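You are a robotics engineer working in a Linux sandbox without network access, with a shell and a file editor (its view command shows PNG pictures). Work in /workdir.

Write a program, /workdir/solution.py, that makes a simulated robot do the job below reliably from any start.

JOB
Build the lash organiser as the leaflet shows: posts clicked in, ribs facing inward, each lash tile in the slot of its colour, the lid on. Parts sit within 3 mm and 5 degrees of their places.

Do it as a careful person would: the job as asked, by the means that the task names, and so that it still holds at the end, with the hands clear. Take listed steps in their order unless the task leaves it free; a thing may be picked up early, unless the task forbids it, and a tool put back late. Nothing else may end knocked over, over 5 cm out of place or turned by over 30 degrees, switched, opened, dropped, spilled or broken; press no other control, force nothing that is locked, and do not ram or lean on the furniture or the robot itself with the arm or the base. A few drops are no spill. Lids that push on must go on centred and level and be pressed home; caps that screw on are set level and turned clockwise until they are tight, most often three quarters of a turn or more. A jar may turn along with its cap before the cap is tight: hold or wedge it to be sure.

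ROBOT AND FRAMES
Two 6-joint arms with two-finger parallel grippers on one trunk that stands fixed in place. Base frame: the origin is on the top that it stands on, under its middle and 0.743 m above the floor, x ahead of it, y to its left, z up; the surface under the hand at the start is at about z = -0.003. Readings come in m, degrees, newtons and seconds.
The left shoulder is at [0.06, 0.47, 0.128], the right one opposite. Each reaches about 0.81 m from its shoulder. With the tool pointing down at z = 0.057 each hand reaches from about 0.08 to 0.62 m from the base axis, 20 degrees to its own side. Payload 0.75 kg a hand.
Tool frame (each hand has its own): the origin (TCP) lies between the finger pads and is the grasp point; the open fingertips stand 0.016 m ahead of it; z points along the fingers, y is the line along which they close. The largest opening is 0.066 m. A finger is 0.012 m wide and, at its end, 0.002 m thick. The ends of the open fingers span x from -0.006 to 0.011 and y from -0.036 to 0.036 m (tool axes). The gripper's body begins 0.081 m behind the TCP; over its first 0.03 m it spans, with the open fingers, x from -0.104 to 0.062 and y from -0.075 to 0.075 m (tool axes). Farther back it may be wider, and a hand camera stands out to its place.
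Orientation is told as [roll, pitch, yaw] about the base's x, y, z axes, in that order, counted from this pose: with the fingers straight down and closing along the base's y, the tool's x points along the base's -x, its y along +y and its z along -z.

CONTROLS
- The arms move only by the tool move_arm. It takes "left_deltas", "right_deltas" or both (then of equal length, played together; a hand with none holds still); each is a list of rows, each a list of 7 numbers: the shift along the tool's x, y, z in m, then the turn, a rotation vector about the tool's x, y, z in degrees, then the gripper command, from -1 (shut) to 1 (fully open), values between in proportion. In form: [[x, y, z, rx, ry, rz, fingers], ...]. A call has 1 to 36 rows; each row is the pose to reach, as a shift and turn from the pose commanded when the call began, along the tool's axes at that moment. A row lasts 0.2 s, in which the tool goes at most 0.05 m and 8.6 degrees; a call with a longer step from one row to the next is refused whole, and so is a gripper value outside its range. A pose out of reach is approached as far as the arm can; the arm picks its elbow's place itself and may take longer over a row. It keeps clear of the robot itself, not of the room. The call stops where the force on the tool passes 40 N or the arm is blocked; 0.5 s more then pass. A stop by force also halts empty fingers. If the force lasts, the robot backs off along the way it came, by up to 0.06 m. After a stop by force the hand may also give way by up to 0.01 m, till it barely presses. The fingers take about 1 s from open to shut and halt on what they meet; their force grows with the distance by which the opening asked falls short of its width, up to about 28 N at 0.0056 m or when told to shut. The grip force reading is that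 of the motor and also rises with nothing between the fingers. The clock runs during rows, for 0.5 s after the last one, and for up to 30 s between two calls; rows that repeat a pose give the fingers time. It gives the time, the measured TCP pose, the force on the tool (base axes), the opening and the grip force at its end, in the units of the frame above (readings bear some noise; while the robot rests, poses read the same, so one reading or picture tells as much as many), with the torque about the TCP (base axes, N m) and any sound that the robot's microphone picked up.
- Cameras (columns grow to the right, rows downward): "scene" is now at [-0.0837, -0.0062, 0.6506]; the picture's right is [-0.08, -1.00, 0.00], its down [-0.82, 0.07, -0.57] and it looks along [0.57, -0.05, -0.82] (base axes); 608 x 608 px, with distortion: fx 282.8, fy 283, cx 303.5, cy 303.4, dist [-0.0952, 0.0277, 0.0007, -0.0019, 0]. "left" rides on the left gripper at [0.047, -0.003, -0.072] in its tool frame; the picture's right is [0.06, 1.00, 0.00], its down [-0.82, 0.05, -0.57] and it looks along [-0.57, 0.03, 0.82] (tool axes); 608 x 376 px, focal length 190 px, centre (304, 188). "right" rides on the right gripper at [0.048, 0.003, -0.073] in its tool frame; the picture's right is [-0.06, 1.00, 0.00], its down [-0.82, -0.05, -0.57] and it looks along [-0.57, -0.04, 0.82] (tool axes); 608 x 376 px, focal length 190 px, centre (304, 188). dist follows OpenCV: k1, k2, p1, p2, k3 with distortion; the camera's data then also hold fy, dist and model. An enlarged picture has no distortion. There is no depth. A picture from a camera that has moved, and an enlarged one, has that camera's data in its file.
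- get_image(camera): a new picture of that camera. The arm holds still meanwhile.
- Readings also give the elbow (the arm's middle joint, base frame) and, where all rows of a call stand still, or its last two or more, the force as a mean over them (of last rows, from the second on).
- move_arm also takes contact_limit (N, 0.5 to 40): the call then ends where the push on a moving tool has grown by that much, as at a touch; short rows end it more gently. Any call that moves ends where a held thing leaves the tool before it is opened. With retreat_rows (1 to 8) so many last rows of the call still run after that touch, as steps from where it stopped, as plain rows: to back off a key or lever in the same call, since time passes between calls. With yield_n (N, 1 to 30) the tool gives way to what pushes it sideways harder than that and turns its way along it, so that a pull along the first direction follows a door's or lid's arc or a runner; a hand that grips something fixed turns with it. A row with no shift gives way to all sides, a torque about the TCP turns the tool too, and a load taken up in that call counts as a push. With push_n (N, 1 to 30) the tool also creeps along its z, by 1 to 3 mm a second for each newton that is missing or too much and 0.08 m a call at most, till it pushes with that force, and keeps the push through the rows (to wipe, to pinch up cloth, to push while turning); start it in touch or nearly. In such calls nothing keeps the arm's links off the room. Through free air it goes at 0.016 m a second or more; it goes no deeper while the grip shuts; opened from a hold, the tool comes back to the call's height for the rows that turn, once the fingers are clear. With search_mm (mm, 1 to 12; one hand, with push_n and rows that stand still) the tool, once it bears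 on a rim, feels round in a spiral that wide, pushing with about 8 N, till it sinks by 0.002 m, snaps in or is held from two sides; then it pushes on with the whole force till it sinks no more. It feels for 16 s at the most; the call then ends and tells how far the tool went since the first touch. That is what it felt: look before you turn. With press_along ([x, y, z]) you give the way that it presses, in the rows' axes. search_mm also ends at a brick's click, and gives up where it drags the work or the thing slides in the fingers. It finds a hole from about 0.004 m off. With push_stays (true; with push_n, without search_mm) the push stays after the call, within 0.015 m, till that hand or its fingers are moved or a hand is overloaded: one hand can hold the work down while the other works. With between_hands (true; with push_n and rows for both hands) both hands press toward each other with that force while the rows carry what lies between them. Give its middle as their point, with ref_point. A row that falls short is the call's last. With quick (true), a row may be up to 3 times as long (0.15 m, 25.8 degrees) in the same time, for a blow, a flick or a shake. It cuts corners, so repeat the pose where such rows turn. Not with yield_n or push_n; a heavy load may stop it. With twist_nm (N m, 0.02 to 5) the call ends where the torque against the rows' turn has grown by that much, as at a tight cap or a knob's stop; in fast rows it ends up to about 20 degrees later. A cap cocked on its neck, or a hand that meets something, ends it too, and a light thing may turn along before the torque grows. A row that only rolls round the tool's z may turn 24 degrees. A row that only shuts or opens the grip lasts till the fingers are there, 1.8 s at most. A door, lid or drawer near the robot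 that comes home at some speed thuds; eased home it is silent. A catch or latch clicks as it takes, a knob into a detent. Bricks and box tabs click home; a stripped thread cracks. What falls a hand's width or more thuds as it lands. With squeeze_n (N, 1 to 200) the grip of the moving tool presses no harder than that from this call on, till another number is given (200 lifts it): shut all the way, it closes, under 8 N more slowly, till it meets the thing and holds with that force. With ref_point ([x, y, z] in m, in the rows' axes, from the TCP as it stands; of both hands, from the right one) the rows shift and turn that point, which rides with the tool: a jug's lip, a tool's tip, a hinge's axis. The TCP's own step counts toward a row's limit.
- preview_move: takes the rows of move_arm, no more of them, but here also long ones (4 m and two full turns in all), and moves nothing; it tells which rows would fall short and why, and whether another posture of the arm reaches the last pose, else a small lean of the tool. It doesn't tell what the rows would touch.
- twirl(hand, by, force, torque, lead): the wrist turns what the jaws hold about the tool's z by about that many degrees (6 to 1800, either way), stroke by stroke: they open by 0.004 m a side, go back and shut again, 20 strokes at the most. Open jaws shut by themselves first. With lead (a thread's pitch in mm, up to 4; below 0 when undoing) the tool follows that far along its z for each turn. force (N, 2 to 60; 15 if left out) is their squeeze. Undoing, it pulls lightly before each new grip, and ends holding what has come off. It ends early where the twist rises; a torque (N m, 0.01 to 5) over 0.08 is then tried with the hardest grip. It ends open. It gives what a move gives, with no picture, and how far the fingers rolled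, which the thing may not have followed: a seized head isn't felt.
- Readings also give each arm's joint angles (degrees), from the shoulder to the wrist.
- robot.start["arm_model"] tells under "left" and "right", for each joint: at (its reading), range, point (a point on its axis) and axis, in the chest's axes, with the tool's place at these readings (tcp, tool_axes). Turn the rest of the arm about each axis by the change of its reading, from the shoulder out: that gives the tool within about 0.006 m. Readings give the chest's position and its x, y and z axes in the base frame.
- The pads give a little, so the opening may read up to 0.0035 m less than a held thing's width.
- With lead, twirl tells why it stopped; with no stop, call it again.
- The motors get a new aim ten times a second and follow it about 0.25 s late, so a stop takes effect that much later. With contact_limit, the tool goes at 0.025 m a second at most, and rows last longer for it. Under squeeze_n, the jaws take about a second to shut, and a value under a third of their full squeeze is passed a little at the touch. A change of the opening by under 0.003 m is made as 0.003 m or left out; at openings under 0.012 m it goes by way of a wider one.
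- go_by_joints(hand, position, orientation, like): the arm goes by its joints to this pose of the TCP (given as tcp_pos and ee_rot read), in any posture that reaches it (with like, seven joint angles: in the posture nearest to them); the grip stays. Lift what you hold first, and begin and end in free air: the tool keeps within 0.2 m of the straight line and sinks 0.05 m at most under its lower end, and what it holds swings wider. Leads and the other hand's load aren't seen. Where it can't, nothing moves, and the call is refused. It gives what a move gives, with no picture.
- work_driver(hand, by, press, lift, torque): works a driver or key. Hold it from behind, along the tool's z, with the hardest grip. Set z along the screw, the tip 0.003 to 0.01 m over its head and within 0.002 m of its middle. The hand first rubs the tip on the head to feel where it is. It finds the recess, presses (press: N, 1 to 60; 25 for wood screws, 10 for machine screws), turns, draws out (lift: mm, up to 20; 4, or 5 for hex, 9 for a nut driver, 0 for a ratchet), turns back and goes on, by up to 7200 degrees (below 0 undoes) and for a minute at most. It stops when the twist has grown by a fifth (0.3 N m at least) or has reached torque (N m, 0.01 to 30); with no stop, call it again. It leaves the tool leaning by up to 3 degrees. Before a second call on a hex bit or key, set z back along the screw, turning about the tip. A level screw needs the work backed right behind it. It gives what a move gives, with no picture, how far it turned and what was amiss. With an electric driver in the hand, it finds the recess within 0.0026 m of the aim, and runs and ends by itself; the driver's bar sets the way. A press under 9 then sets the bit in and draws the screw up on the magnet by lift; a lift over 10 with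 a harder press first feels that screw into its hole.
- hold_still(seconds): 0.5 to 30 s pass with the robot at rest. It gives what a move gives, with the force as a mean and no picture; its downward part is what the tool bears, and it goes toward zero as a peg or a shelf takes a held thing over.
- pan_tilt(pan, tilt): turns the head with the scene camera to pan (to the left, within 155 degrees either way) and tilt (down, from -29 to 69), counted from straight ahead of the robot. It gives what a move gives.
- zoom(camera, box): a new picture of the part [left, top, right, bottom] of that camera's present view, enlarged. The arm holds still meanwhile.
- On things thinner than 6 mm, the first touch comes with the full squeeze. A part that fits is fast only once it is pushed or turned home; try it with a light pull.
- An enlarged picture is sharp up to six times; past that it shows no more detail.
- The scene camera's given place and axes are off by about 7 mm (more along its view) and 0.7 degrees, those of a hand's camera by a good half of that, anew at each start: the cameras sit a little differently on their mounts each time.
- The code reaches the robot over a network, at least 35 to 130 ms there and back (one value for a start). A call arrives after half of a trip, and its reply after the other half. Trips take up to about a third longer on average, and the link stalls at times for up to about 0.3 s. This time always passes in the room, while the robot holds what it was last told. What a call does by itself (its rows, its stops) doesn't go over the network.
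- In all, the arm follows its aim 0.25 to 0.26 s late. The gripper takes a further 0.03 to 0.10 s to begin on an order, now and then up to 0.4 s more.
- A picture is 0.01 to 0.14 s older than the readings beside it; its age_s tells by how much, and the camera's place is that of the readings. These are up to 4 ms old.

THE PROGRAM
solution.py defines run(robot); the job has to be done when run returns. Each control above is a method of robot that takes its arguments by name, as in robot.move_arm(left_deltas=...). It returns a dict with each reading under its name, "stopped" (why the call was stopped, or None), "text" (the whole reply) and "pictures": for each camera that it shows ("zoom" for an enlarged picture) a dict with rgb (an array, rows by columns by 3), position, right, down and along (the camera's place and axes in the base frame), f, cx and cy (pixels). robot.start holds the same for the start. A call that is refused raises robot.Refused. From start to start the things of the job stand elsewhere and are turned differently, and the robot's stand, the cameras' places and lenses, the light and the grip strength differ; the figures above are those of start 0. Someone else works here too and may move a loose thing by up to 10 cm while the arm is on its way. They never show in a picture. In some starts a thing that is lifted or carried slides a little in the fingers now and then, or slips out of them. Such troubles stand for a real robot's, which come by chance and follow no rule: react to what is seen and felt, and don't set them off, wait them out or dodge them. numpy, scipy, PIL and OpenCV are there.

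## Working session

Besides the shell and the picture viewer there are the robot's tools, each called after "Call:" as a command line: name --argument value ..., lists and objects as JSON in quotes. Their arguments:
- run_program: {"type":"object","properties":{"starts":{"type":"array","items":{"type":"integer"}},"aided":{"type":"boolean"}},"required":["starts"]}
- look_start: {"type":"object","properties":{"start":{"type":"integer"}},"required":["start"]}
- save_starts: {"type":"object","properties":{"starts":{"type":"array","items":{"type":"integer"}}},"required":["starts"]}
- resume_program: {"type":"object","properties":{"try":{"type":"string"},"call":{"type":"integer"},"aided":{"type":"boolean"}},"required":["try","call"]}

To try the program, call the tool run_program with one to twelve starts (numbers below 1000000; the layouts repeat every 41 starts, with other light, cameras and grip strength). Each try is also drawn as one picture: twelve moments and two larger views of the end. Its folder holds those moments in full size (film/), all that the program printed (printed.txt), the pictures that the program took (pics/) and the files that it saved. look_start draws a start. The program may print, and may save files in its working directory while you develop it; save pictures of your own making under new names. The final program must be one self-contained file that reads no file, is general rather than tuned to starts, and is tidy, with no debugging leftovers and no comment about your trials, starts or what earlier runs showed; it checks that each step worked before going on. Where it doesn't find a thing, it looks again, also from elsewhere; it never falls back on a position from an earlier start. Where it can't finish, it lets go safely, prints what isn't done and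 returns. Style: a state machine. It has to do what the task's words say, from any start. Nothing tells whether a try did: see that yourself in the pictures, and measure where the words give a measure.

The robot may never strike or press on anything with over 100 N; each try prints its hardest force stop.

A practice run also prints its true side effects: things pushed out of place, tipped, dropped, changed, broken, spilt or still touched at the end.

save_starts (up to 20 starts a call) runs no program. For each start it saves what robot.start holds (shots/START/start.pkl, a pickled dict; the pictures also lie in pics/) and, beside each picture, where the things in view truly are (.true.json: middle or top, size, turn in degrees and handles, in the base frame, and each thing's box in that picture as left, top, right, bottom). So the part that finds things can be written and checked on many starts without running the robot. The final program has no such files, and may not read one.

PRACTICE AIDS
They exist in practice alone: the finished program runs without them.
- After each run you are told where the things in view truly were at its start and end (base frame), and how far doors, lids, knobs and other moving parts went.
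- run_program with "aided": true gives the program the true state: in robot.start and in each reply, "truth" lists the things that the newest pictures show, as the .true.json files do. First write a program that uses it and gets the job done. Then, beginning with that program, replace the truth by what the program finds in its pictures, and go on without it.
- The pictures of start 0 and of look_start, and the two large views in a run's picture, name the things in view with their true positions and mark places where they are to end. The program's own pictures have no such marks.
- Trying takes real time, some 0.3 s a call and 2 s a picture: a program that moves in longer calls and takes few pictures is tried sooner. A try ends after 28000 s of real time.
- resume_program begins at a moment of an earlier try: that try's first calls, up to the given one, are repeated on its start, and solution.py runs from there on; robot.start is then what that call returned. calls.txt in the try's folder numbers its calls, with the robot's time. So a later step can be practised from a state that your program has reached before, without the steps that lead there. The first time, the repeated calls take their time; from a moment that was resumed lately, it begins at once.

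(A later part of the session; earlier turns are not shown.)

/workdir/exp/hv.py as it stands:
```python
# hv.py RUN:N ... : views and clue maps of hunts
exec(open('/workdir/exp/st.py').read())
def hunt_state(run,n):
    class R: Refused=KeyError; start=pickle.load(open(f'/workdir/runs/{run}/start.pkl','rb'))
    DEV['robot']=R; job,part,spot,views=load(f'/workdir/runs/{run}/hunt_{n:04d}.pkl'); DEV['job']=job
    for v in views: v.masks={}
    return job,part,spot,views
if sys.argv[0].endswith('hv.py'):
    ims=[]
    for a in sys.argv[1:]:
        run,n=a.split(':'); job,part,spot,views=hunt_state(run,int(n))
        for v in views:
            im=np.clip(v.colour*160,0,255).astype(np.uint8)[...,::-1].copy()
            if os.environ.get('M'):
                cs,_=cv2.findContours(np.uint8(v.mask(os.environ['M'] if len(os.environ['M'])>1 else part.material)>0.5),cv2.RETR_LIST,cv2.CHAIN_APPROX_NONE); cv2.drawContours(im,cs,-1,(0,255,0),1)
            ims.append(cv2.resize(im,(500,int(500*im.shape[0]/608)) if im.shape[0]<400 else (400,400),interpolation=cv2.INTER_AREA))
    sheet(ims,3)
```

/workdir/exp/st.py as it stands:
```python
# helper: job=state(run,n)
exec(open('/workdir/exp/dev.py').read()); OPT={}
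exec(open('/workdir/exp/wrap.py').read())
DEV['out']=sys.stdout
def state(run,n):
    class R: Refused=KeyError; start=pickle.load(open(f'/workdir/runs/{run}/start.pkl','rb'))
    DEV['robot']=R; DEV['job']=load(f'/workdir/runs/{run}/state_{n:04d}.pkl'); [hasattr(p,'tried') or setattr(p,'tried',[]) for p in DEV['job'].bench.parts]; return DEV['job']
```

Call:
run_program --starts '[51,92,133,85,90,93,94,95,96,97,98,99]' --aided true

```text
start 51: the program ran to its end; ended at 1250 s after 775 calls; force stops 0; side effects: none; picture: runs/020_start51/film.png
truly, at the start (base frame, m): organiser foot middle [0.273, -0.047, 0.007], turned -3.0 degrees; ribbed side panel middle [0.328, -0.292, 0.021], turned -90.0 degrees; end panel middle [0.242, -0.35, 0.021], turned -90.0 degrees; ribbed side panel middle [0.284, -0.292, 0.021], turned -90.0 degrees; end panel middle [0.242, -0.234, 0.021], turned -90.0 degrees; white lash tile middle [0.378, 0.297, 0.032], turned 1.0 degrees; yellow lash tile middle [0.379, 0.225, 0.032], turned 1.0 degrees; orange lash tile middle [0.376, 0.369, 0.032], turned 1.0 degrees; red lash tile middle [0.38, 0.201, 0.032], turned 1.0 degrees; pink lash tile middle [0.377, 0.321, 0.032], turned 1.0 degrees; purple lash tile middle [0.375, 0.393, 0.032], turned 1.0 degrees; blue lash tile middle [0.379, 0.249, 0.032], turned 1.0 degrees; teal lash tile middle [0.377, 0.345, 0.032], turned 1.0 degrees; green lash tile middle [0.378, 0.273, 0.032], turned 1.0 degrees; organiser lid middle [0.418, -0.293, 0.018], turned -90.0 degrees; corner post middle [0.211, 0.274, 0.009], turned 36.0 degrees
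truly, at the end (base frame, m): organiser foot middle [0.273, -0.046, 0.007], turned -3.0 degrees; ribbed side panel middle [0.276, 0.007, 0.031], turned 177.0 degrees; end panel middle [0.172, -0.036, 0.031], turned 87.0 degrees; ribbed side panel middle [0.271, -0.089, 0.031], turned -3.0 degrees; end panel middle [0.375, -0.046, 0.031], turned -93.0 degrees; white lash tile middle [0.193, -0.036, 0.042], turned -93.0 degrees; yellow lash tile middle [0.213, -0.037, 0.042], turned -93.0 degrees; orange lash tile middle [0.233, -0.038, 0.042], turned -93.0 degrees; red lash tile middle [0.253, -0.039, 0.042], turned 87.0 degrees; pink lash tile middle [0.273, -0.04, 0.042], turned -93.0 degrees; purple lash tile middle [0.293, -0.041, 0.042], turned -93.0 degrees; blue lash tile middle [0.313, -0.043, 0.042], turned -93.0 degrees; teal lash tile middle [0.333, -0.043, 0.042], turned -93.0 degrees; green lash tile middle [0.353, -0.044, 0.042], turned -93.0 degrees; organiser lid middle [0.273, -0.04, 0.087], turned -3.0 degrees; corner post middle [0.169, -0.086, 0.045], turned -93.0 degrees
The organiser is built.
seated 18 calls 775 real 2103

start 92: the program ran to its end; ended at 1311 s after 825 calls; force stops 0; side effects: none; picture: runs/020_start92/film.png
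truly, at the start (base frame, m): organiser foot middle [0.273, -0.047, 0.01], turned -3.0 degrees; ribbed side panel middle [0.328, -0.292, 0.024], turned -90.0 degrees; end panel middle [0.242, -0.35, 0.024], turned -90.0 degrees; ribbed side panel middle [0.284, -0.292, 0.024], turned -90.0 degrees; end panel middle [0.242, -0.234, 0.024], turned -90.0 degrees; white lash tile middle [0.378, 0.297, 0.035], turned 1.0 degrees; yellow lash tile middle [0.379, 0.225, 0.035], turned 1.0 degrees; orange lash tile middle [0.376, 0.369, 0.035], turned 1.0 degrees; red lash tile middle [0.38, 0.201, 0.035], turned 1.0 degrees; pink lash tile middle [0.377, 0.321, 0.035], turned 1.0 degrees; purple lash tile middle [0.375, 0.393, 0.035], turned 1.0 degrees; blue lash tile middle [0.379, 0.249, 0.035], turned 1.0 degrees; teal lash tile middle [0.377, 0.345, 0.035], turned 1.0 degrees; green lash tile middle [0.378, 0.273, 0.035], turned 1.0 degrees; organiser lid middle [0.418, -0.293, 0.021], turned -90.0 degrees; corner post middle [0.211, 0.274, 0.012], turned 36.0 degrees
truly, at the end (base frame, m): organiser foot middle [0.273, -0.047, 0.01], turned -3.0 degrees; ribbed side panel middle [0.275, 0.006, 0.034], turned 177.0 degrees; end panel middle [0.171, -0.037, 0.034], turned 87.0 degrees; ribbed side panel middle [0.27, -0.09, 0.034], turned -3.0 degrees; end panel middle [0.376, -0.049, 0.034], turned -93.0 degrees; white lash tile middle [0.193, -0.036, 0.045], turned -93.0 degrees; yellow lash tile middle [0.213, -0.037, 0.045], turned 87.0 degrees; orange lash tile middle [0.233, -0.038, 0.045], turned -93.0 degrees; red lash tile middle [0.253, -0.04, 0.045], turned 87.0 degrees; pink lash tile middle [0.273, -0.042, 0.045], turned -93.0 degrees; purple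 lash tile middle [0.292, -0.042, 0.045], turned -93.0 degrees; blue lash tile middle [0.312, -0.044, 0.045], turned 87.0 degrees; teal lash tile middle [0.333, -0.045, 0.045], turned -93.0 degrees; green lash tile middle [0.352, -0.047, 0.045], turned -94.0 degrees; organiser lid middle [0.273, -0.042, 0.09], turned 176.0 degrees; corner post middle [0.168, -0.086, 0.047], turned -93.0 degrees
carry: the lid has slipped out
The organiser is built.
seated 18 calls 825 real 2156

start 133: the program ran to its end; ended at 1291 s after 812 calls; force stops 0; side effects: none; picture: runs/020_start133/film.png
truly, at the start (base frame, m): organiser foot middle [0.273, -0.047, 0.006], turned -3.0 degrees; ribbed side panel middle [0.328, -0.292, 0.02], turned -90.0 degrees; end panel middle [0.242, -0.35, 0.02], turned -90.0 degrees; ribbed side panel middle [0.284, -0.292, 0.02], turned -90.0 degrees; end panel middle [0.242, -0.234, 0.02], turned -90.0 degrees; white lash tile middle [0.378, 0.297, 0.031], turned 1.0 degrees; yellow lash tile middle [0.379, 0.225, 0.031], turned 1.0 degrees; orange lash tile middle [0.376, 0.369, 0.031], turned 1.0 degrees; red lash tile middle [0.38, 0.201, 0.031], turned 1.0 degrees; pink lash tile middle [0.377, 0.321, 0.031], turned 1.0 degrees; purple lash tile middle [0.375, 0.393, 0.031], turned 1.0 degrees; blue lash tile middle [0.379, 0.249, 0.031], turned 1.0 degrees; teal lash tile middle [0.377, 0.345, 0.031], turned 1.0 degrees; green lash tile middle [0.378, 0.273, 0.031], turned 1.0 degrees; organiser lid middle [0.418, -0.293, 0.017], turned -90.0 degrees; corner post middle [0.211, 0.274, 0.008], turned 36.0 degrees
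truly, at the end (base frame, m): organiser foot middle [0.273, -0.047, 0.006], turned -3.0 degrees; ribbed side panel middle [0.271, -0.09, 0.03], turned -3.0 degrees; end panel middle [0.171, -0.036, 0.03], turned 87.0 degrees; ribbed side panel middle [0.276, 0.006, 0.03], turned 177.0 degrees; end panel middle [0.375, -0.048, 0.03], turned -93.0 degrees; white lash tile middle [0.193, -0.037, 0.041], turned -93.0 degrees; yellow lash tile middle [0.213, -0.039, 0.041], turned -93.0 degrees; orange lash tile middle [0.233, -0.04, 0.041], turned -93.0 degrees; red lash tile middle [0.253, -0.041, 0.041], turned 87.0 degrees; pink lash tile middle [0.273, -0.042, 0.041], turned -93.0 degrees; purple lash tile middle [0.293, -0.044, 0.041], turned -93.0 degrees; blue lash tile middle [0.313, -0.043, 0.041], turned 87.0 degrees; teal lash tile middle [0.333, -0.045, 0.041], turned -93.0 degrees; green lash tile middle [0.353, -0.046, 0.041], turned -93.0 degrees; organiser lid middle [0.273, -0.042, 0.087], turned -4.0 degrees; corner post middle [0.372, -0.098, 0.044], turned 86.0 degrees
carry: the side panel has slipped out
The organiser is built.
seated 18 calls 812 real 2121

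start 85: the program ran to its end; ended at 1262 s after 793 calls; force stops 0; side effects: none; picture: runs/020_start85/film.png
truly, at the start (base frame, m): organiser foot middle [0.275, -0.064, 0.01], turned -27.0 degrees; ribbed side panel middle [0.351, -0.354, 0.024], turned -87.0 degrees; end panel middle [0.268, -0.417, 0.024], turned -87.0 degrees; ribbed side panel middle [0.307, -0.356, 0.024], turned -87.0 degrees; end panel middle [0.261, -0.301, 0.024], turned -87.0 degrees; white lash tile middle [0.352, 0.245, 0.035], turned 7.0 degrees; yellow lash tile middle [0.36, 0.173, 0.035], turned 7.0 degrees; orange lash tile middle [0.344, 0.316, 0.035], turned 7.0 degrees; red lash tile middle [0.363, 0.149, 0.035], turned 7.0 degrees; pink lash tile middle [0.349, 0.269, 0.035], turned 7.0 degrees; purple lash tile middle [0.341, 0.34, 0.035], turned 7.0 degrees; blue lash tile middle [0.357, 0.197, 0.035], turned 7.0 degrees; teal lash tile middle [0.346, 0.292, 0.035], turned 7.0 degrees; green lash tile middle [0.355, 0.221, 0.035], turned 7.0 degrees; organiser lid middle [0.44, -0.349, 0.021], turned -87.0 degrees; corner post middle [0.082, 0.127, 0.006], turned -68.0 degrees
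truly, at the end (base frame, m): organiser foot middle [0.239, -0.052, 0.01], turned -7.0 degrees; ribbed side panel middle [0.245, 0.001, 0.034], turned 173.0 degrees; end panel middle [0.138, -0.035, 0.034], turned 83.0 degrees; ribbed side panel middle [0.234, -0.094, 0.034], turned -6.0 degrees; end panel middle [0.341, -0.059, 0.034], turned 84.0 degrees; white lash tile middle [0.16, -0.038, 0.045], turned 83.0 degrees; yellow lash tile middle [0.18, -0.04, 0.045], turned 83.0 degrees; orange lash tile middle [0.2, -0.042, 0.045], turned -97.0 degrees; red lash tile middle [0.219, -0.043, 0.045], turned 83.0 degrees; pink lash tile middle [0.239, -0.046, 0.045], turned 83.0 degrees; purple lash tile middle [0.259, -0.049, 0.045], turned -96.0 degrees; blue lash tile middle [0.279, -0.05, 0.045], turned 84.0 degrees; teal lash tile middle [0.299, -0.053, 0.045], turned -97.0 degrees; green lash tile middle [0.318, -0.055, 0.045], turned 84.0 degrees; organiser lid middle [0.239, -0.046, 0.09], turned 173.0 degrees; corner post middle [0.133, -0.085, 0.047], turned -97.0 degrees
The organiser is built.
seated 18 calls 793 real 2098

start 90: the program ran to its end; ended at 1172 s after 782 calls; force stops 0; side effects: none; picture: runs/020_start90/film.png
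truly, at the start (base frame, m): organiser foot middle [0.346, -0.084, 0.005], turned -54.0 degrees; ribbed side panel middle [0.333, -0.381, 0.019], turned -92.0 degrees; end panel middle [0.244, -0.436, 0.019], turned -92.0 degrees; ribbed side panel middle [0.289, -0.38, 0.019], turned -92.0 degrees; end panel middle [0.248, -0.32, 0.019], turned -92.0 degrees; white lash tile middle [0.418, 0.197, 0.03], turned -2.0 degrees; yellow lash tile middle [0.416, 0.125, 0.03], turned -2.0 degrees; orange lash tile middle [0.421, 0.268, 0.03], turned -2.0 degrees; red lash tile middle [0.415, 0.101, 0.03], turned -2.0 degrees; pink lash tile middle [0.419, 0.22, 0.03], turned -2.0 degrees; purple lash tile middle [0.422, 0.292, 0.03], turned -2.0 degrees; blue lash tile middle [0.417, 0.149, 0.03], turned -2.0 degrees; teal lash tile middle [0.42, 0.244, 0.03], turned -2.0 degrees; green lash tile middle [0.418, 0.173, 0.03], turned -2.0 degrees; organiser lid middle [0.422, -0.384, 0.016], turned -92.0 degrees; corner post middle [0.136, 0.105, 0.001], turned 106.0 degrees
truly, at the end (base frame, m): organiser foot middle [0.258, -0.059, 0.005], turned -6.0 degrees; ribbed side panel middle [0.263, -0.006, 0.029], turned 174.0 degrees; end panel middle [0.156, -0.044, 0.029], turned 84.0 degrees; ribbed side panel middle [0.254, -0.102, 0.029], turned -6.0 degrees; end panel middle [0.36, -0.065, 0.029], turned 84.0 degrees; white lash tile middle [0.179, -0.046, 0.04], turned -96.0 degrees; yellow lash tile middle [0.199, -0.046, 0.04], turned -96.0 degrees; orange lash tile middle [0.219, -0.05, 0.04], turned -96.0 degrees; red lash tile middle [0.239, -0.05, 0.04], turned -96.0 degrees; pink lash tile middle [0.258, -0.053, 0.04], turned -96.0 degrees; purple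 lash tile middle [0.279, -0.056, 0.04], turned -96.0 degrees; blue lash tile middle [0.299, -0.057, 0.04], turned -96.0 degrees; teal lash tile middle [0.318, -0.06, 0.04], turned -96.0 degrees; green lash tile middle [0.337, -0.062, 0.04], turned -96.0 degrees; organiser lid middle [0.259, -0.054, 0.086], turned 174.0 degrees; corner post middle [0.152, -0.093, 0.043], turned -6.0 degrees
The organiser is built.
seated 18 calls 782 real 1965

start 93: the program ran to its end; ended at 1347 s after 834 calls; force stops 0; side effects: none; picture: runs/020_start93/film.png
truly, at the start (base frame, m): organiser foot middle [0.347, -0.038, 0.007], turned -74.0 degrees; ribbed side panel middle [0.352, -0.331, 0.021], turned -89.0 degrees; end panel middle [0.266, -0.391, 0.021], turned -89.0 degrees; ribbed side panel middle [0.308, -0.332, 0.021], turned -89.0 degrees; end panel middle [0.264, -0.275, 0.021], turned -89.0 degrees; white lash tile middle [0.38, 0.255, 0.032], turned 4.0 degrees; yellow lash tile middle [0.385, 0.183, 0.032], turned 4.0 degrees; orange lash tile middle [0.375, 0.327, 0.032], turned 4.0 degrees; red lash tile middle [0.387, 0.159, 0.032], turned 4.0 degrees; pink lash tile middle [0.378, 0.279, 0.032], turned 4.0 degrees; purple lash tile middle [0.373, 0.351, 0.032], turned 4.0 degrees; blue lash tile middle [0.384, 0.207, 0.032], turned 4.0 degrees; teal lash tile middle [0.377, 0.303, 0.032], turned 4.0 degrees; green lash tile middle [0.382, 0.231, 0.032], turned 4.0 degrees; organiser lid middle [0.441, -0.33, 0.018], turned -89.0 degrees; corner post middle [0.182, 0.38, 0.003], turned 15.0 degrees
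truly, at the end (base frame, m): organiser foot middle [0.253, -0.043, 0.007], turned -10.0 degrees; ribbed side panel middle [0.261, 0.01, 0.031], turned 170.0 degrees; end panel middle [0.153, -0.022, 0.031], turned 80.0 degrees; ribbed side panel middle [0.245, -0.085, 0.031], turned -9.0 degrees; end panel middle [0.354, -0.055, 0.031], turned 80.0 degrees; white lash tile middle [0.175, -0.023, 0.042], turned -100.0 degrees; yellow lash tile middle [0.195, -0.027, 0.042], turned 81.0 degrees; orange lash tile middle [0.214, -0.031, 0.042], turned -100.0 degrees; red lash tile middle [0.234, -0.033, 0.042], turned 81.0 degrees; pink lash tile middle [0.254, -0.037, 0.042], turned -100.0 degrees; purple lash tile middle [0.274, -0.04, 0.042], turned -99.0 degrees; blue lash tile middle [0.293, -0.045, 0.042], turned 80.0 degrees; teal lash tile middle [0.313, -0.047, 0.042], turned -100.0 degrees; green lash tile middle [0.332, -0.051, 0.042], turned 81.0 degrees; organiser lid middle [0.254, -0.038, 0.087], turned 170.0 degrees; corner post middle [0.162, 0.028, 0.045], turned -99.0 degrees
The organiser is built.
seated 18 calls 834 real 2261

start 94: the program ran to its end; ended at 1253 s after 801 calls; force stops 0; side effects: none; picture: runs/020_start94/film.png
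truly, at the start (base frame, m): organiser foot middle [0.336, -0.035, 0.008], turned -99.0 degrees; ribbed side panel middle [0.348, -0.356, 0.022], turned -91.0 degrees; end panel middle [0.261, -0.412, 0.022], turned -91.0 degrees; ribbed side panel middle [0.304, -0.355, 0.022], turned -91.0 degrees; end panel middle [0.262, -0.296, 0.022], turned -91.0 degrees; white lash tile middle [0.396, 0.257, 0.033], turned 2.0 degrees; yellow lash tile middle [0.398, 0.185, 0.033], turned 2.0 degrees; orange lash tile middle [0.394, 0.328, 0.033], turned 2.0 degrees; red lash tile middle [0.399, 0.161, 0.033], turned 2.0 degrees; pink lash tile middle [0.395, 0.28, 0.033], turned 2.0 degrees; purple lash tile middle [0.393, 0.352, 0.033], turned 2.0 degrees; blue lash tile middle [0.398, 0.209, 0.033], turned 2.0 degrees; teal lash tile middle [0.395, 0.304, 0.033], turned 2.0 degrees; green lash tile middle [0.397, 0.233, 0.033], turned 2.0 degrees; organiser lid middle [0.438, -0.357, 0.019], turned -91.0 degrees; corner post middle [0.279, 0.149, 0.01], turned -12.0 degrees
truly, at the end (base frame, m): organiser foot middle [0.249, -0.052, 0.008], turned -143.0 degrees; ribbed side panel middle [0.223, -0.018, 0.032], turned -143.0 degrees; end panel middle [0.171, -0.117, 0.032], turned -53.0 degrees; ribbed side panel middle [0.281, -0.094, 0.032], turned 37.0 degrees; end panel middle [0.333, 0.005, 0.032], turned 127.0 degrees; white lash tile middle [0.315, -0.007, 0.043], turned -53.0 degrees; yellow lash tile middle [0.299, -0.019, 0.043], turned 127.0 degrees; orange lash tile middle [0.283, -0.031, 0.043], turned -53.0 degrees; red lash tile middle [0.267, -0.044, 0.043], turned -53.0 degrees; pink lash tile middle [0.252, -0.057, 0.043], turned -53.0 degrees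; purple lash tile middle [0.235, -0.068, 0.043], turned -53.0 degrees; blue lash tile middle [0.22, -0.081, 0.043], turned 127.0 degrees; teal lash tile middle [0.203, -0.092, 0.043], turned -53.0 degrees; green lash tile middle [0.188, -0.104, 0.043], turned -53.0 degrees; organiser lid middle [0.252, -0.055, 0.088], turned 37.0 degrees; corner post middle [0.303, 0.046, 0.046], turned 37.0 degrees
hand_over: the right arm was stopped on its way
carry: the post has slipped out
The organiser is built.
seated 18 calls 801 real 2086

start 95: the program ran to its end; ended at 447 s after 259 calls; force stops 0; side effects: none; picture: runs/020_start95/film.png
truly, at the start (base frame, m): organiser foot middle [0.319, -0.106, 0.009], turned 24.0 degrees; ribbed side panel middle [0.326, -0.394, 0.023], turned -95.0 degrees; end panel middle [0.235, -0.444, 0.023], turned -95.0 degrees; ribbed side panel middle [0.282, -0.39, 0.023], turned -95.0 degrees; end panel middle [0.245, -0.329, 0.023], turned -95.0 degrees; white lash tile middle [0.443, 0.179, 0.034], turned -5.0 degrees; yellow lash tile middle [0.436, 0.108, 0.034], turned -5.0 degrees; orange lash tile middle [0.449, 0.251, 0.034], turned -5.0 degrees; red lash tile middle [0.434, 0.084, 0.034], turned -5.0 degrees; pink lash tile middle [0.445, 0.203, 0.034], turned -5.0 degrees; purple lash tile middle [0.451, 0.275, 0.034], turned -5.0 degrees; blue lash tile middle [0.438, 0.131, 0.034], turned -5.0 degrees; teal lash tile middle [0.447, 0.227, 0.034], turned -5.0 degrees; green lash tile middle [0.44, 0.155, 0.034], turned -5.0 degrees; organiser lid middle [0.416, -0.402, 0.02], turned -95.0 degrees; corner post middle [0.294, 0.243, 0.011], turned 14.0 degrees
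truly, at the end (base frame, m): organiser foot middle [0.319, -0.105, 0.009], turned 25.0 degrees; ribbed side panel middle [0.296, -0.058, 0.033], turned -156.0 degrees; end panel middle [0.235, -0.444, 0.023], turned -95.0 degrees; ribbed side panel middle [0.267, -0.389, 0.018], turned -95.0 degrees; end panel middle [0.246, -0.329, 0.023], turned -95.0 degrees; white lash tile middle [0.443, 0.179, 0.034], turned -5.0 degrees; yellow lash tile middle [0.436, 0.108, 0.034], turned -5.0 degrees; orange lash tile middle [0.449, 0.251, 0.034], turned -5.0 degrees; red lash tile middle [0.434, 0.084, 0.034], turned -5.0 degrees; pink lash tile middle [0.445, 0.203, 0.034], turned -5.0 degrees; purple lash tile middle [0.451, 0.275, 0.034], turned -5.0 degrees; blue lash tile middle [0.438, 0.131, 0.034], turned -5.0 degrees; teal lash tile middle [0.447, 0.227, 0.034], turned -5.0 degrees; green lash tile middle [0.44, 0.155, 0.034], turned -5.0 degrees; organiser lid middle [0.416, -0.402, 0.02], turned -95.0 degrees; corner post middle [0.203, -0.098, 0.047], turned 25.0 degrees
carry: the right arm was stopped on its way
choose: there is no way to take the side panel
choose: there is no way to take the side panel
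choose: there is no way to take the side panel
choose: there is no way to take the side panel
choose: there is no way to take the side panel
choose: there is no way to take the side panel
choose: there is no way to take the side panel
Not put in: side panel, end panel, end panel, white tile, yellow tile, orange tile, red tile, pink tile, purple tile, blue tile, teal tile, green tile, lid
seated 5 calls 259 real 667

start 96: the program ran to its end; ended at 1229 s after 781 calls; force stops 0; side effects: none; picture: runs/020_start96/film.png
truly, at the start (base frame, m): organiser foot middle [0.295, 0.008, 0.006], turned 14.0 degrees; ribbed side panel middle [0.308, -0.297, 0.02], turned -88.0 degrees; end panel middle [0.224, -0.358, 0.02], turned -88.0 degrees; ribbed side panel middle [0.264, -0.299, 0.02], turned -88.0 degrees; end panel middle [0.219, -0.243, 0.02], turned -88.0 degrees; white lash tile middle [0.345, 0.304, 0.031], turned 3.0 degrees; yellow lash tile middle [0.349, 0.232, 0.031], turned 3.0 degrees; orange lash tile middle [0.341, 0.376, 0.031], turned 3.0 degrees; red lash tile middle [0.35, 0.208, 0.031], turned 3.0 degrees; pink lash tile middle [0.344, 0.328, 0.031], turned 3.0 degrees; purple lash tile middle [0.34, 0.4, 0.031], turned 3.0 degrees; blue lash tile middle [0.348, 0.256, 0.031], turned 3.0 degrees; teal lash tile middle [0.343, 0.352, 0.031], turned 3.0 degrees; green lash tile middle [0.346, 0.28, 0.031], turned 3.0 degrees; organiser lid middle [0.398, -0.293, 0.017], turned -88.0 degrees; corner post middle [0.004, 0.21, 0.002], turned -111.0 degrees
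truly, at the end (base frame, m): organiser foot middle [0.294, 0.0, 0.006], turned 12.0 degrees; ribbed side panel middle [0.283, 0.052, 0.03], turned -167.0 degrees; end panel middle [0.392, 0.027, 0.03], turned 102.0 degrees; ribbed side panel middle [0.304, -0.042, 0.03], turned 12.0 degrees; end panel middle [0.193, -0.017, 0.03], turned -77.0 degrees; white lash tile middle [0.215, -0.013, 0.041], turned -77.0 degrees; yellow lash tile middle [0.234, -0.008, 0.041], turned 103.0 degrees; orange lash tile middle [0.254, -0.003, 0.041], turned -77.0 degrees; red lash tile middle [0.273, 0.001, 0.041], turned 103.0 degrees; pink lash tile middle [0.293, 0.006, 0.041], turned -77.0 degrees; purple lash tile middle [0.313, 0.01, 0.041], turned -77.0 degrees; blue lash tile middle [0.332, 0.015, 0.041], turned 103.0 degrees; teal lash tile middle [0.351, 0.02, 0.041], turned -77.0 degrees; green lash tile middle [0.373, 0.021, 0.041], turned -77.0 degrees; organiser lid middle [0.292, 0.004, 0.086], turned 13.0 degrees; corner post middle [0.183, 0.032, 0.044], turned 102.0 degrees
pick: the post is not where it was
The organiser is built.
seated 18 calls 781 real 2060

start 97: the program ran to its end; ended at 1174 s after 755 calls; force stops 0; side effects: none; picture: runs/020_start97/film.png
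truly, at the start (base frame, m): organiser foot middle [0.295, -0.04, 0.009], turned 156.0 degrees; ribbed side panel middle [0.33, -0.325, 0.023], turned -86.0 degrees; end panel middle [0.248, -0.389, 0.023], turned -86.0 degrees; ribbed side panel middle [0.286, -0.329, 0.023], turned -86.0 degrees; end panel middle [0.24, -0.274, 0.023], turned -86.0 degrees; white lash tile middle [0.351, 0.248, 0.034], turned 5.0 degrees; yellow lash tile middle [0.357, 0.176, 0.034], turned 5.0 degrees; orange lash tile middle [0.345, 0.319, 0.034], turned 5.0 degrees; red lash tile middle [0.358, 0.152, 0.034], turned 5.0 degrees; pink lash tile middle [0.349, 0.271, 0.034], turned 5.0 degrees; purple lash tile middle [0.343, 0.343, 0.034], turned 5.0 degrees; blue lash tile middle [0.355, 0.2, 0.034], turned 5.0 degrees; teal lash tile middle [0.347, 0.295, 0.034], turned 5.0 degrees; green lash tile middle [0.353, 0.224, 0.034], turned 5.0 degrees; organiser lid middle [0.419, -0.319, 0.02], turned -86.0 degrees; corner post middle [0.189, 0.191, 0.011], turned 30.0 degrees
truly, at the end (base frame, m): organiser foot middle [0.252, -0.029, 0.009], turned 175.0 degrees; ribbed side panel middle [0.255, 0.014, 0.033], turned 175.0 degrees; end panel middle [0.15, -0.026, 0.033], turned 85.0 degrees; ribbed side panel middle [0.247, -0.082, 0.033], turned -5.0 degrees; end panel middle [0.353, -0.043, 0.033], turned 85.0 degrees; white lash tile middle [0.331, -0.04, 0.044], turned 85.0 degrees; yellow lash tile middle [0.312, -0.039, 0.044], turned 85.0 degrees; orange lash tile middle [0.292, -0.038, 0.044], turned -95.0 degrees; red lash tile middle [0.271, -0.035, 0.044], turned 85.0 degrees; pink lash tile middle [0.251, -0.034, 0.044], turned 85.0 degrees; purple lash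 tile middle [0.232, -0.033, 0.044], turned -95.0 degrees; blue lash tile middle [0.212, -0.032, 0.044], turned 85.0 degrees; teal lash tile middle [0.191, -0.028, 0.044], turned -95.0 degrees; green lash tile middle [0.171, -0.028, 0.044], turned 85.0 degrees; organiser lid middle [0.252, -0.034, 0.089], turned -5.0 degrees; corner post middle [0.358, 0.007, 0.047], turned 175.0 degrees
The organiser is built.
seated 18 calls 755 real 1992

start 98: the program ran to its end; ended at 1187 s after 758 calls; force stops 0; side effects: none; picture: runs/020_start98/film.png
truly, at the start (base frame, m): organiser foot middle [0.274, 0.0, 0.005], turned -104.0 degrees; ribbed side panel middle [0.31, -0.292, 0.019], turned -90.0 degrees; end panel middle [0.224, -0.35, 0.019], turned -90.0 degrees; ribbed side panel middle [0.266, -0.292, 0.019], turned -90.0 degrees; end panel middle [0.223, -0.234, 0.019], turned -90.0 degrees; white lash tile middle [0.372, 0.289, 0.03], turned 0.0 degrees; yellow lash tile middle [0.372, 0.217, 0.03], turned 0.0 degrees; orange lash tile middle [0.371, 0.361, 0.03], turned 0.0 degrees; red lash tile middle [0.373, 0.193, 0.03], turned 0.0 degrees; pink lash tile middle [0.372, 0.313, 0.03], turned 0.0 degrees; purple lash tile middle [0.371, 0.385, 0.03], turned 0.0 degrees; blue lash tile middle [0.372, 0.241, 0.03], turned 0.0 degrees; teal lash tile middle [0.371, 0.337, 0.03], turned 0.0 degrees; green lash tile middle [0.372, 0.265, 0.03], turned 0.0 degrees; organiser lid middle [0.4, -0.291, 0.016], turned -90.0 degrees; corner post middle [0.07, 0.247, 0.001], turned 118.0 degrees
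truly, at the end (base frame, m): organiser foot middle [0.252, 0.017, 0.005], turned -164.0 degrees; ribbed side panel middle [0.24, 0.058, 0.029], turned -164.0 degrees; end panel middle [0.351, 0.04, 0.029], turned 106.0 degrees; ribbed side panel middle [0.267, -0.034, 0.029], turned 16.0 degrees; end panel middle [0.155, -0.017, 0.029], turned -73.0 degrees; white lash tile middle [0.33, 0.034, 0.04], turned -74.0 degrees; yellow lash tile middle [0.311, 0.028, 0.04], turned 106.0 degrees; orange lash tile middle [0.291, 0.024, 0.04], turned -74.0 degrees; red lash tile middle [0.272, 0.018, 0.04], turned 107.0 degrees; pink lash tile middle [0.252, 0.013, 0.04], turned -74.0 degrees; purple lash tile middle [0.234, 0.006, 0.04], turned -74.0 degrees; blue lash tile middle [0.214, 0.001, 0.04], turned 106.0 degrees; teal lash tile middle [0.195, -0.003, 0.04], turned -74.0 degrees; green lash tile middle [0.176, -0.011, 0.04], turned -74.0 degrees; organiser lid middle [0.252, 0.012, 0.085], turned 16.0 degrees; corner post middle [0.169, -0.065, 0.042], turned 16.0 degrees
The organiser is built.
seated 18 calls 758 real 1982

start 99: the program ran to its end; ended at 1283 s after 792 calls; force stops 0; side effects: none; picture: runs/020_start99/film.png
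truly, at the start (base frame, m): organiser foot middle [0.346, -0.068, 0.005], turned 9.0 degrees; ribbed side panel middle [0.316, -0.393, 0.019], turned -94.0 degrees; end panel middle [0.226, -0.444, 0.019], turned -94.0 degrees; ribbed side panel middle [0.272, -0.389, 0.019], turned -94.0 degrees; end panel middle [0.234, -0.328, 0.019], turned -94.0 degrees; white lash tile middle [0.431, 0.217, 0.03], turned -7.0 degrees; yellow lash tile middle [0.422, 0.146, 0.03], turned -7.0 degrees; orange lash tile middle [0.439, 0.289, 0.03], turned -7.0 degrees; red lash tile middle [0.419, 0.122, 0.03], turned -7.0 degrees; pink lash tile middle [0.434, 0.241, 0.03], turned -7.0 degrees; purple lash tile middle [0.442, 0.313, 0.03], turned -7.0 degrees; blue lash tile middle [0.425, 0.17, 0.03], turned -7.0 degrees; teal lash tile middle [0.437, 0.265, 0.03], turned -7.0 degrees; green lash tile middle [0.428, 0.194, 0.03], turned -7.0 degrees; organiser lid middle [0.405, -0.399, 0.016], turned -94.0 degrees; corner post middle [0.198, 0.165, 0.001], turned 48.0 degrees
truly, at the end (base frame, m): organiser foot middle [0.322, -0.052, 0.005], turned 14.0 degrees; ribbed side panel middle [0.309, -0.001, 0.029], turned -166.0 degrees; end panel middle [0.222, -0.071, 0.029], turned -76.0 degrees; ribbed side panel middle [0.332, -0.094, 0.029], turned 14.0 degrees; end panel middle [0.42, -0.024, 0.029], turned 103.0 degrees; white lash tile middle [0.243, -0.066, 0.04], turned -76.0 degrees; yellow lash tile middle [0.263, -0.061, 0.04], turned -76.0 degrees; orange lash tile middle [0.282, -0.057, 0.04], turned -76.0 degrees; red lash tile middle [0.301, -0.052, 0.04], turned -76.0 degrees; pink lash tile middle [0.32, -0.048, 0.04], turned -76.0 degrees; purple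 lash tile middle [0.34, -0.043, 0.04], turned -76.0 degrees; blue lash tile middle [0.359, -0.038, 0.04], turned -76.0 degrees; teal lash tile middle [0.378, -0.032, 0.04], turned -76.0 degrees; green lash tile middle [0.399, -0.028, 0.04], turned -76.0 degrees; organiser lid middle [0.32, -0.047, 0.085], turned 13.0 degrees; corner post middle [0.234, -0.12, 0.043], turned 13.0 degrees
The organiser is built.
seated 18 calls 792 real 2115
```

```bash
cd /workdir && ./sm 020; grep -h ASKEW runs/020_*/dev.txt | cut -c1-200; ls runs/020_start95/hunt* runs/020_start95/state*; ./lg 020_start95 165 205 'fit|dip|poise'; python3 exp/hv.py 020_start95:$(ls runs/020_start95/hunt* | tail -1 | grep -o '[0-9]*\.pkl' | sed 's/^0*//; s/.pkl//')
```

```text
020_start133: [43]H [93]H [177]set_down [196]found [237](right hand): the held thing left the tool [237]('the side panel has slipped out') [257]found [809]finish 
020_start51: [74]H [159]set_down [178]found [772]finish 
020_start85: [32]D [75]B [141]H [197]H [791]finish 
020_start90: [32]D [50]D [780]finish 
020_start92: [44]H [98]H [185]set_down [204]found [648]B [762](right hand): the held thing left the tool [762]('the lid has slipped out') [784]found [822]finish 
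020_start93: [32]D [50]D [116]H [171]H [221]H [832]finish 
020_start94: [32]D [101]H [102](left hand): the held thing left the tool [114]('the post has slipped out') [128]- [136]- [144]found [156]H [225]FLIP [798]finish 
020_start95: [213](right hand): the held thing left the tool [233]found [233]('there is no way to take the side panel') [239]('there is no way to take the side panel') [243]('there is no way to take the side panel') [247]('there is no way to take the side panel') [251]('there is no way to take the side panel') [255]('there is no way to take the side panel') [259]('there is no way to take the side panel') [259]finish 
020_start96: [32]D [166]('the post is not where it was') [182]found [194]H [778]finish 
020_start97: [32]D [95]H [177]H [752]finish 
020_start98: [32]D [50]D [755]finish 
020_start99: [32]D [155]FLIP [165]H [335]H [354]H [789]finish 
[165] pick post at [139.31 359.56  -0.69] axis [-0.92 -0.39  0.01] left pads [ 0.  0. 42.] tilt -45 ASKEW open 42 q [-105.   10.  143.   21.   70.   17.]
[148] pick post at [141.51 357.28   1.55] axis [-0.93 -0.38  0.02] left pads [ 0.  0. 42.] tilt -45 ASKEW open 56 q [-95.  11. 139.  15.  73.  13.]
[173] pick post at [137.9  354.32   3.16] axis [-0.93 -0.38  0.01] left pads [ 0.  0. 42.] tilt -45 ASKEW open 38 q [-106.    9.  142.   21.   71.   17.]
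runs/020_start95/hunt_0230.pkl
runs/020_start95/hunt_0233.pkl
runs/020_start95/state_0033.pkl
runs/020_start95/state_0064.pkl
runs/020_start95/state_0099.pkl
runs/020_start95/state_0130.pkl
runs/020_start95/state_0160.pkl
runs/020_start95/state_0203.pkl
runs/020_start95/state_0233.pkl
runs/020_start95/state_0239.pkl
runs/020_start95/state_0243.pkl
runs/020_start95/state_0247.pkl
runs/020_start95/state_0251.pkl
runs/020_start95/state_0255.pkl
runs/020_start95/state_0259.pkl
[171] grip 7.5 [-0.4 -0.1 -0.0]
[172] carry 
[177] seen [0.7 0.0 89.3 0.6 -0.3 -0.2] inhand [-0.3 0.0 0.2 0.6 0.2 -0.1 ] open 7.5
[177] enter 
[189] seen [0.2 0.2 51.0 1. 1.1 0.1] inhand [-0.4 0.0 -0.1 0.9 0.2 -0.3] open 7.5
[189] push_down 
[195] press False calls 4 [0.9 0.1 0.3 0.0 -0.2 0.0] F [[1.9, 2.4, 4.8], [1.1, 2.4, 3.2], [-0.3, -1.0, 6.1], [2.5, 5.8, 7.8], [0.2, 2.8, -0.8]]
[198] seen [0.6 0.5 0.5 0.7 -0.2 -0.3] inhand [-0.4 -0.0 -0.3 1.6 0.3 -0.3] open 7.5
[198] release 
[200] inspect 
[203] settled side panel [0.5 0.4 -0.0 0.6 -0.1 -0.1]
[203] choose done 5 foot [314.4 -92.0 10.7] 25.1 t=523 cpu=20
[203] pick side panel at [280.7 -382.2 0.5] axis [-0.0 0. 1. ] right pads [10. 2.2 24. ] tilt -20 open 20 q [33. -2. 135. -18. 60. 139.]
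```

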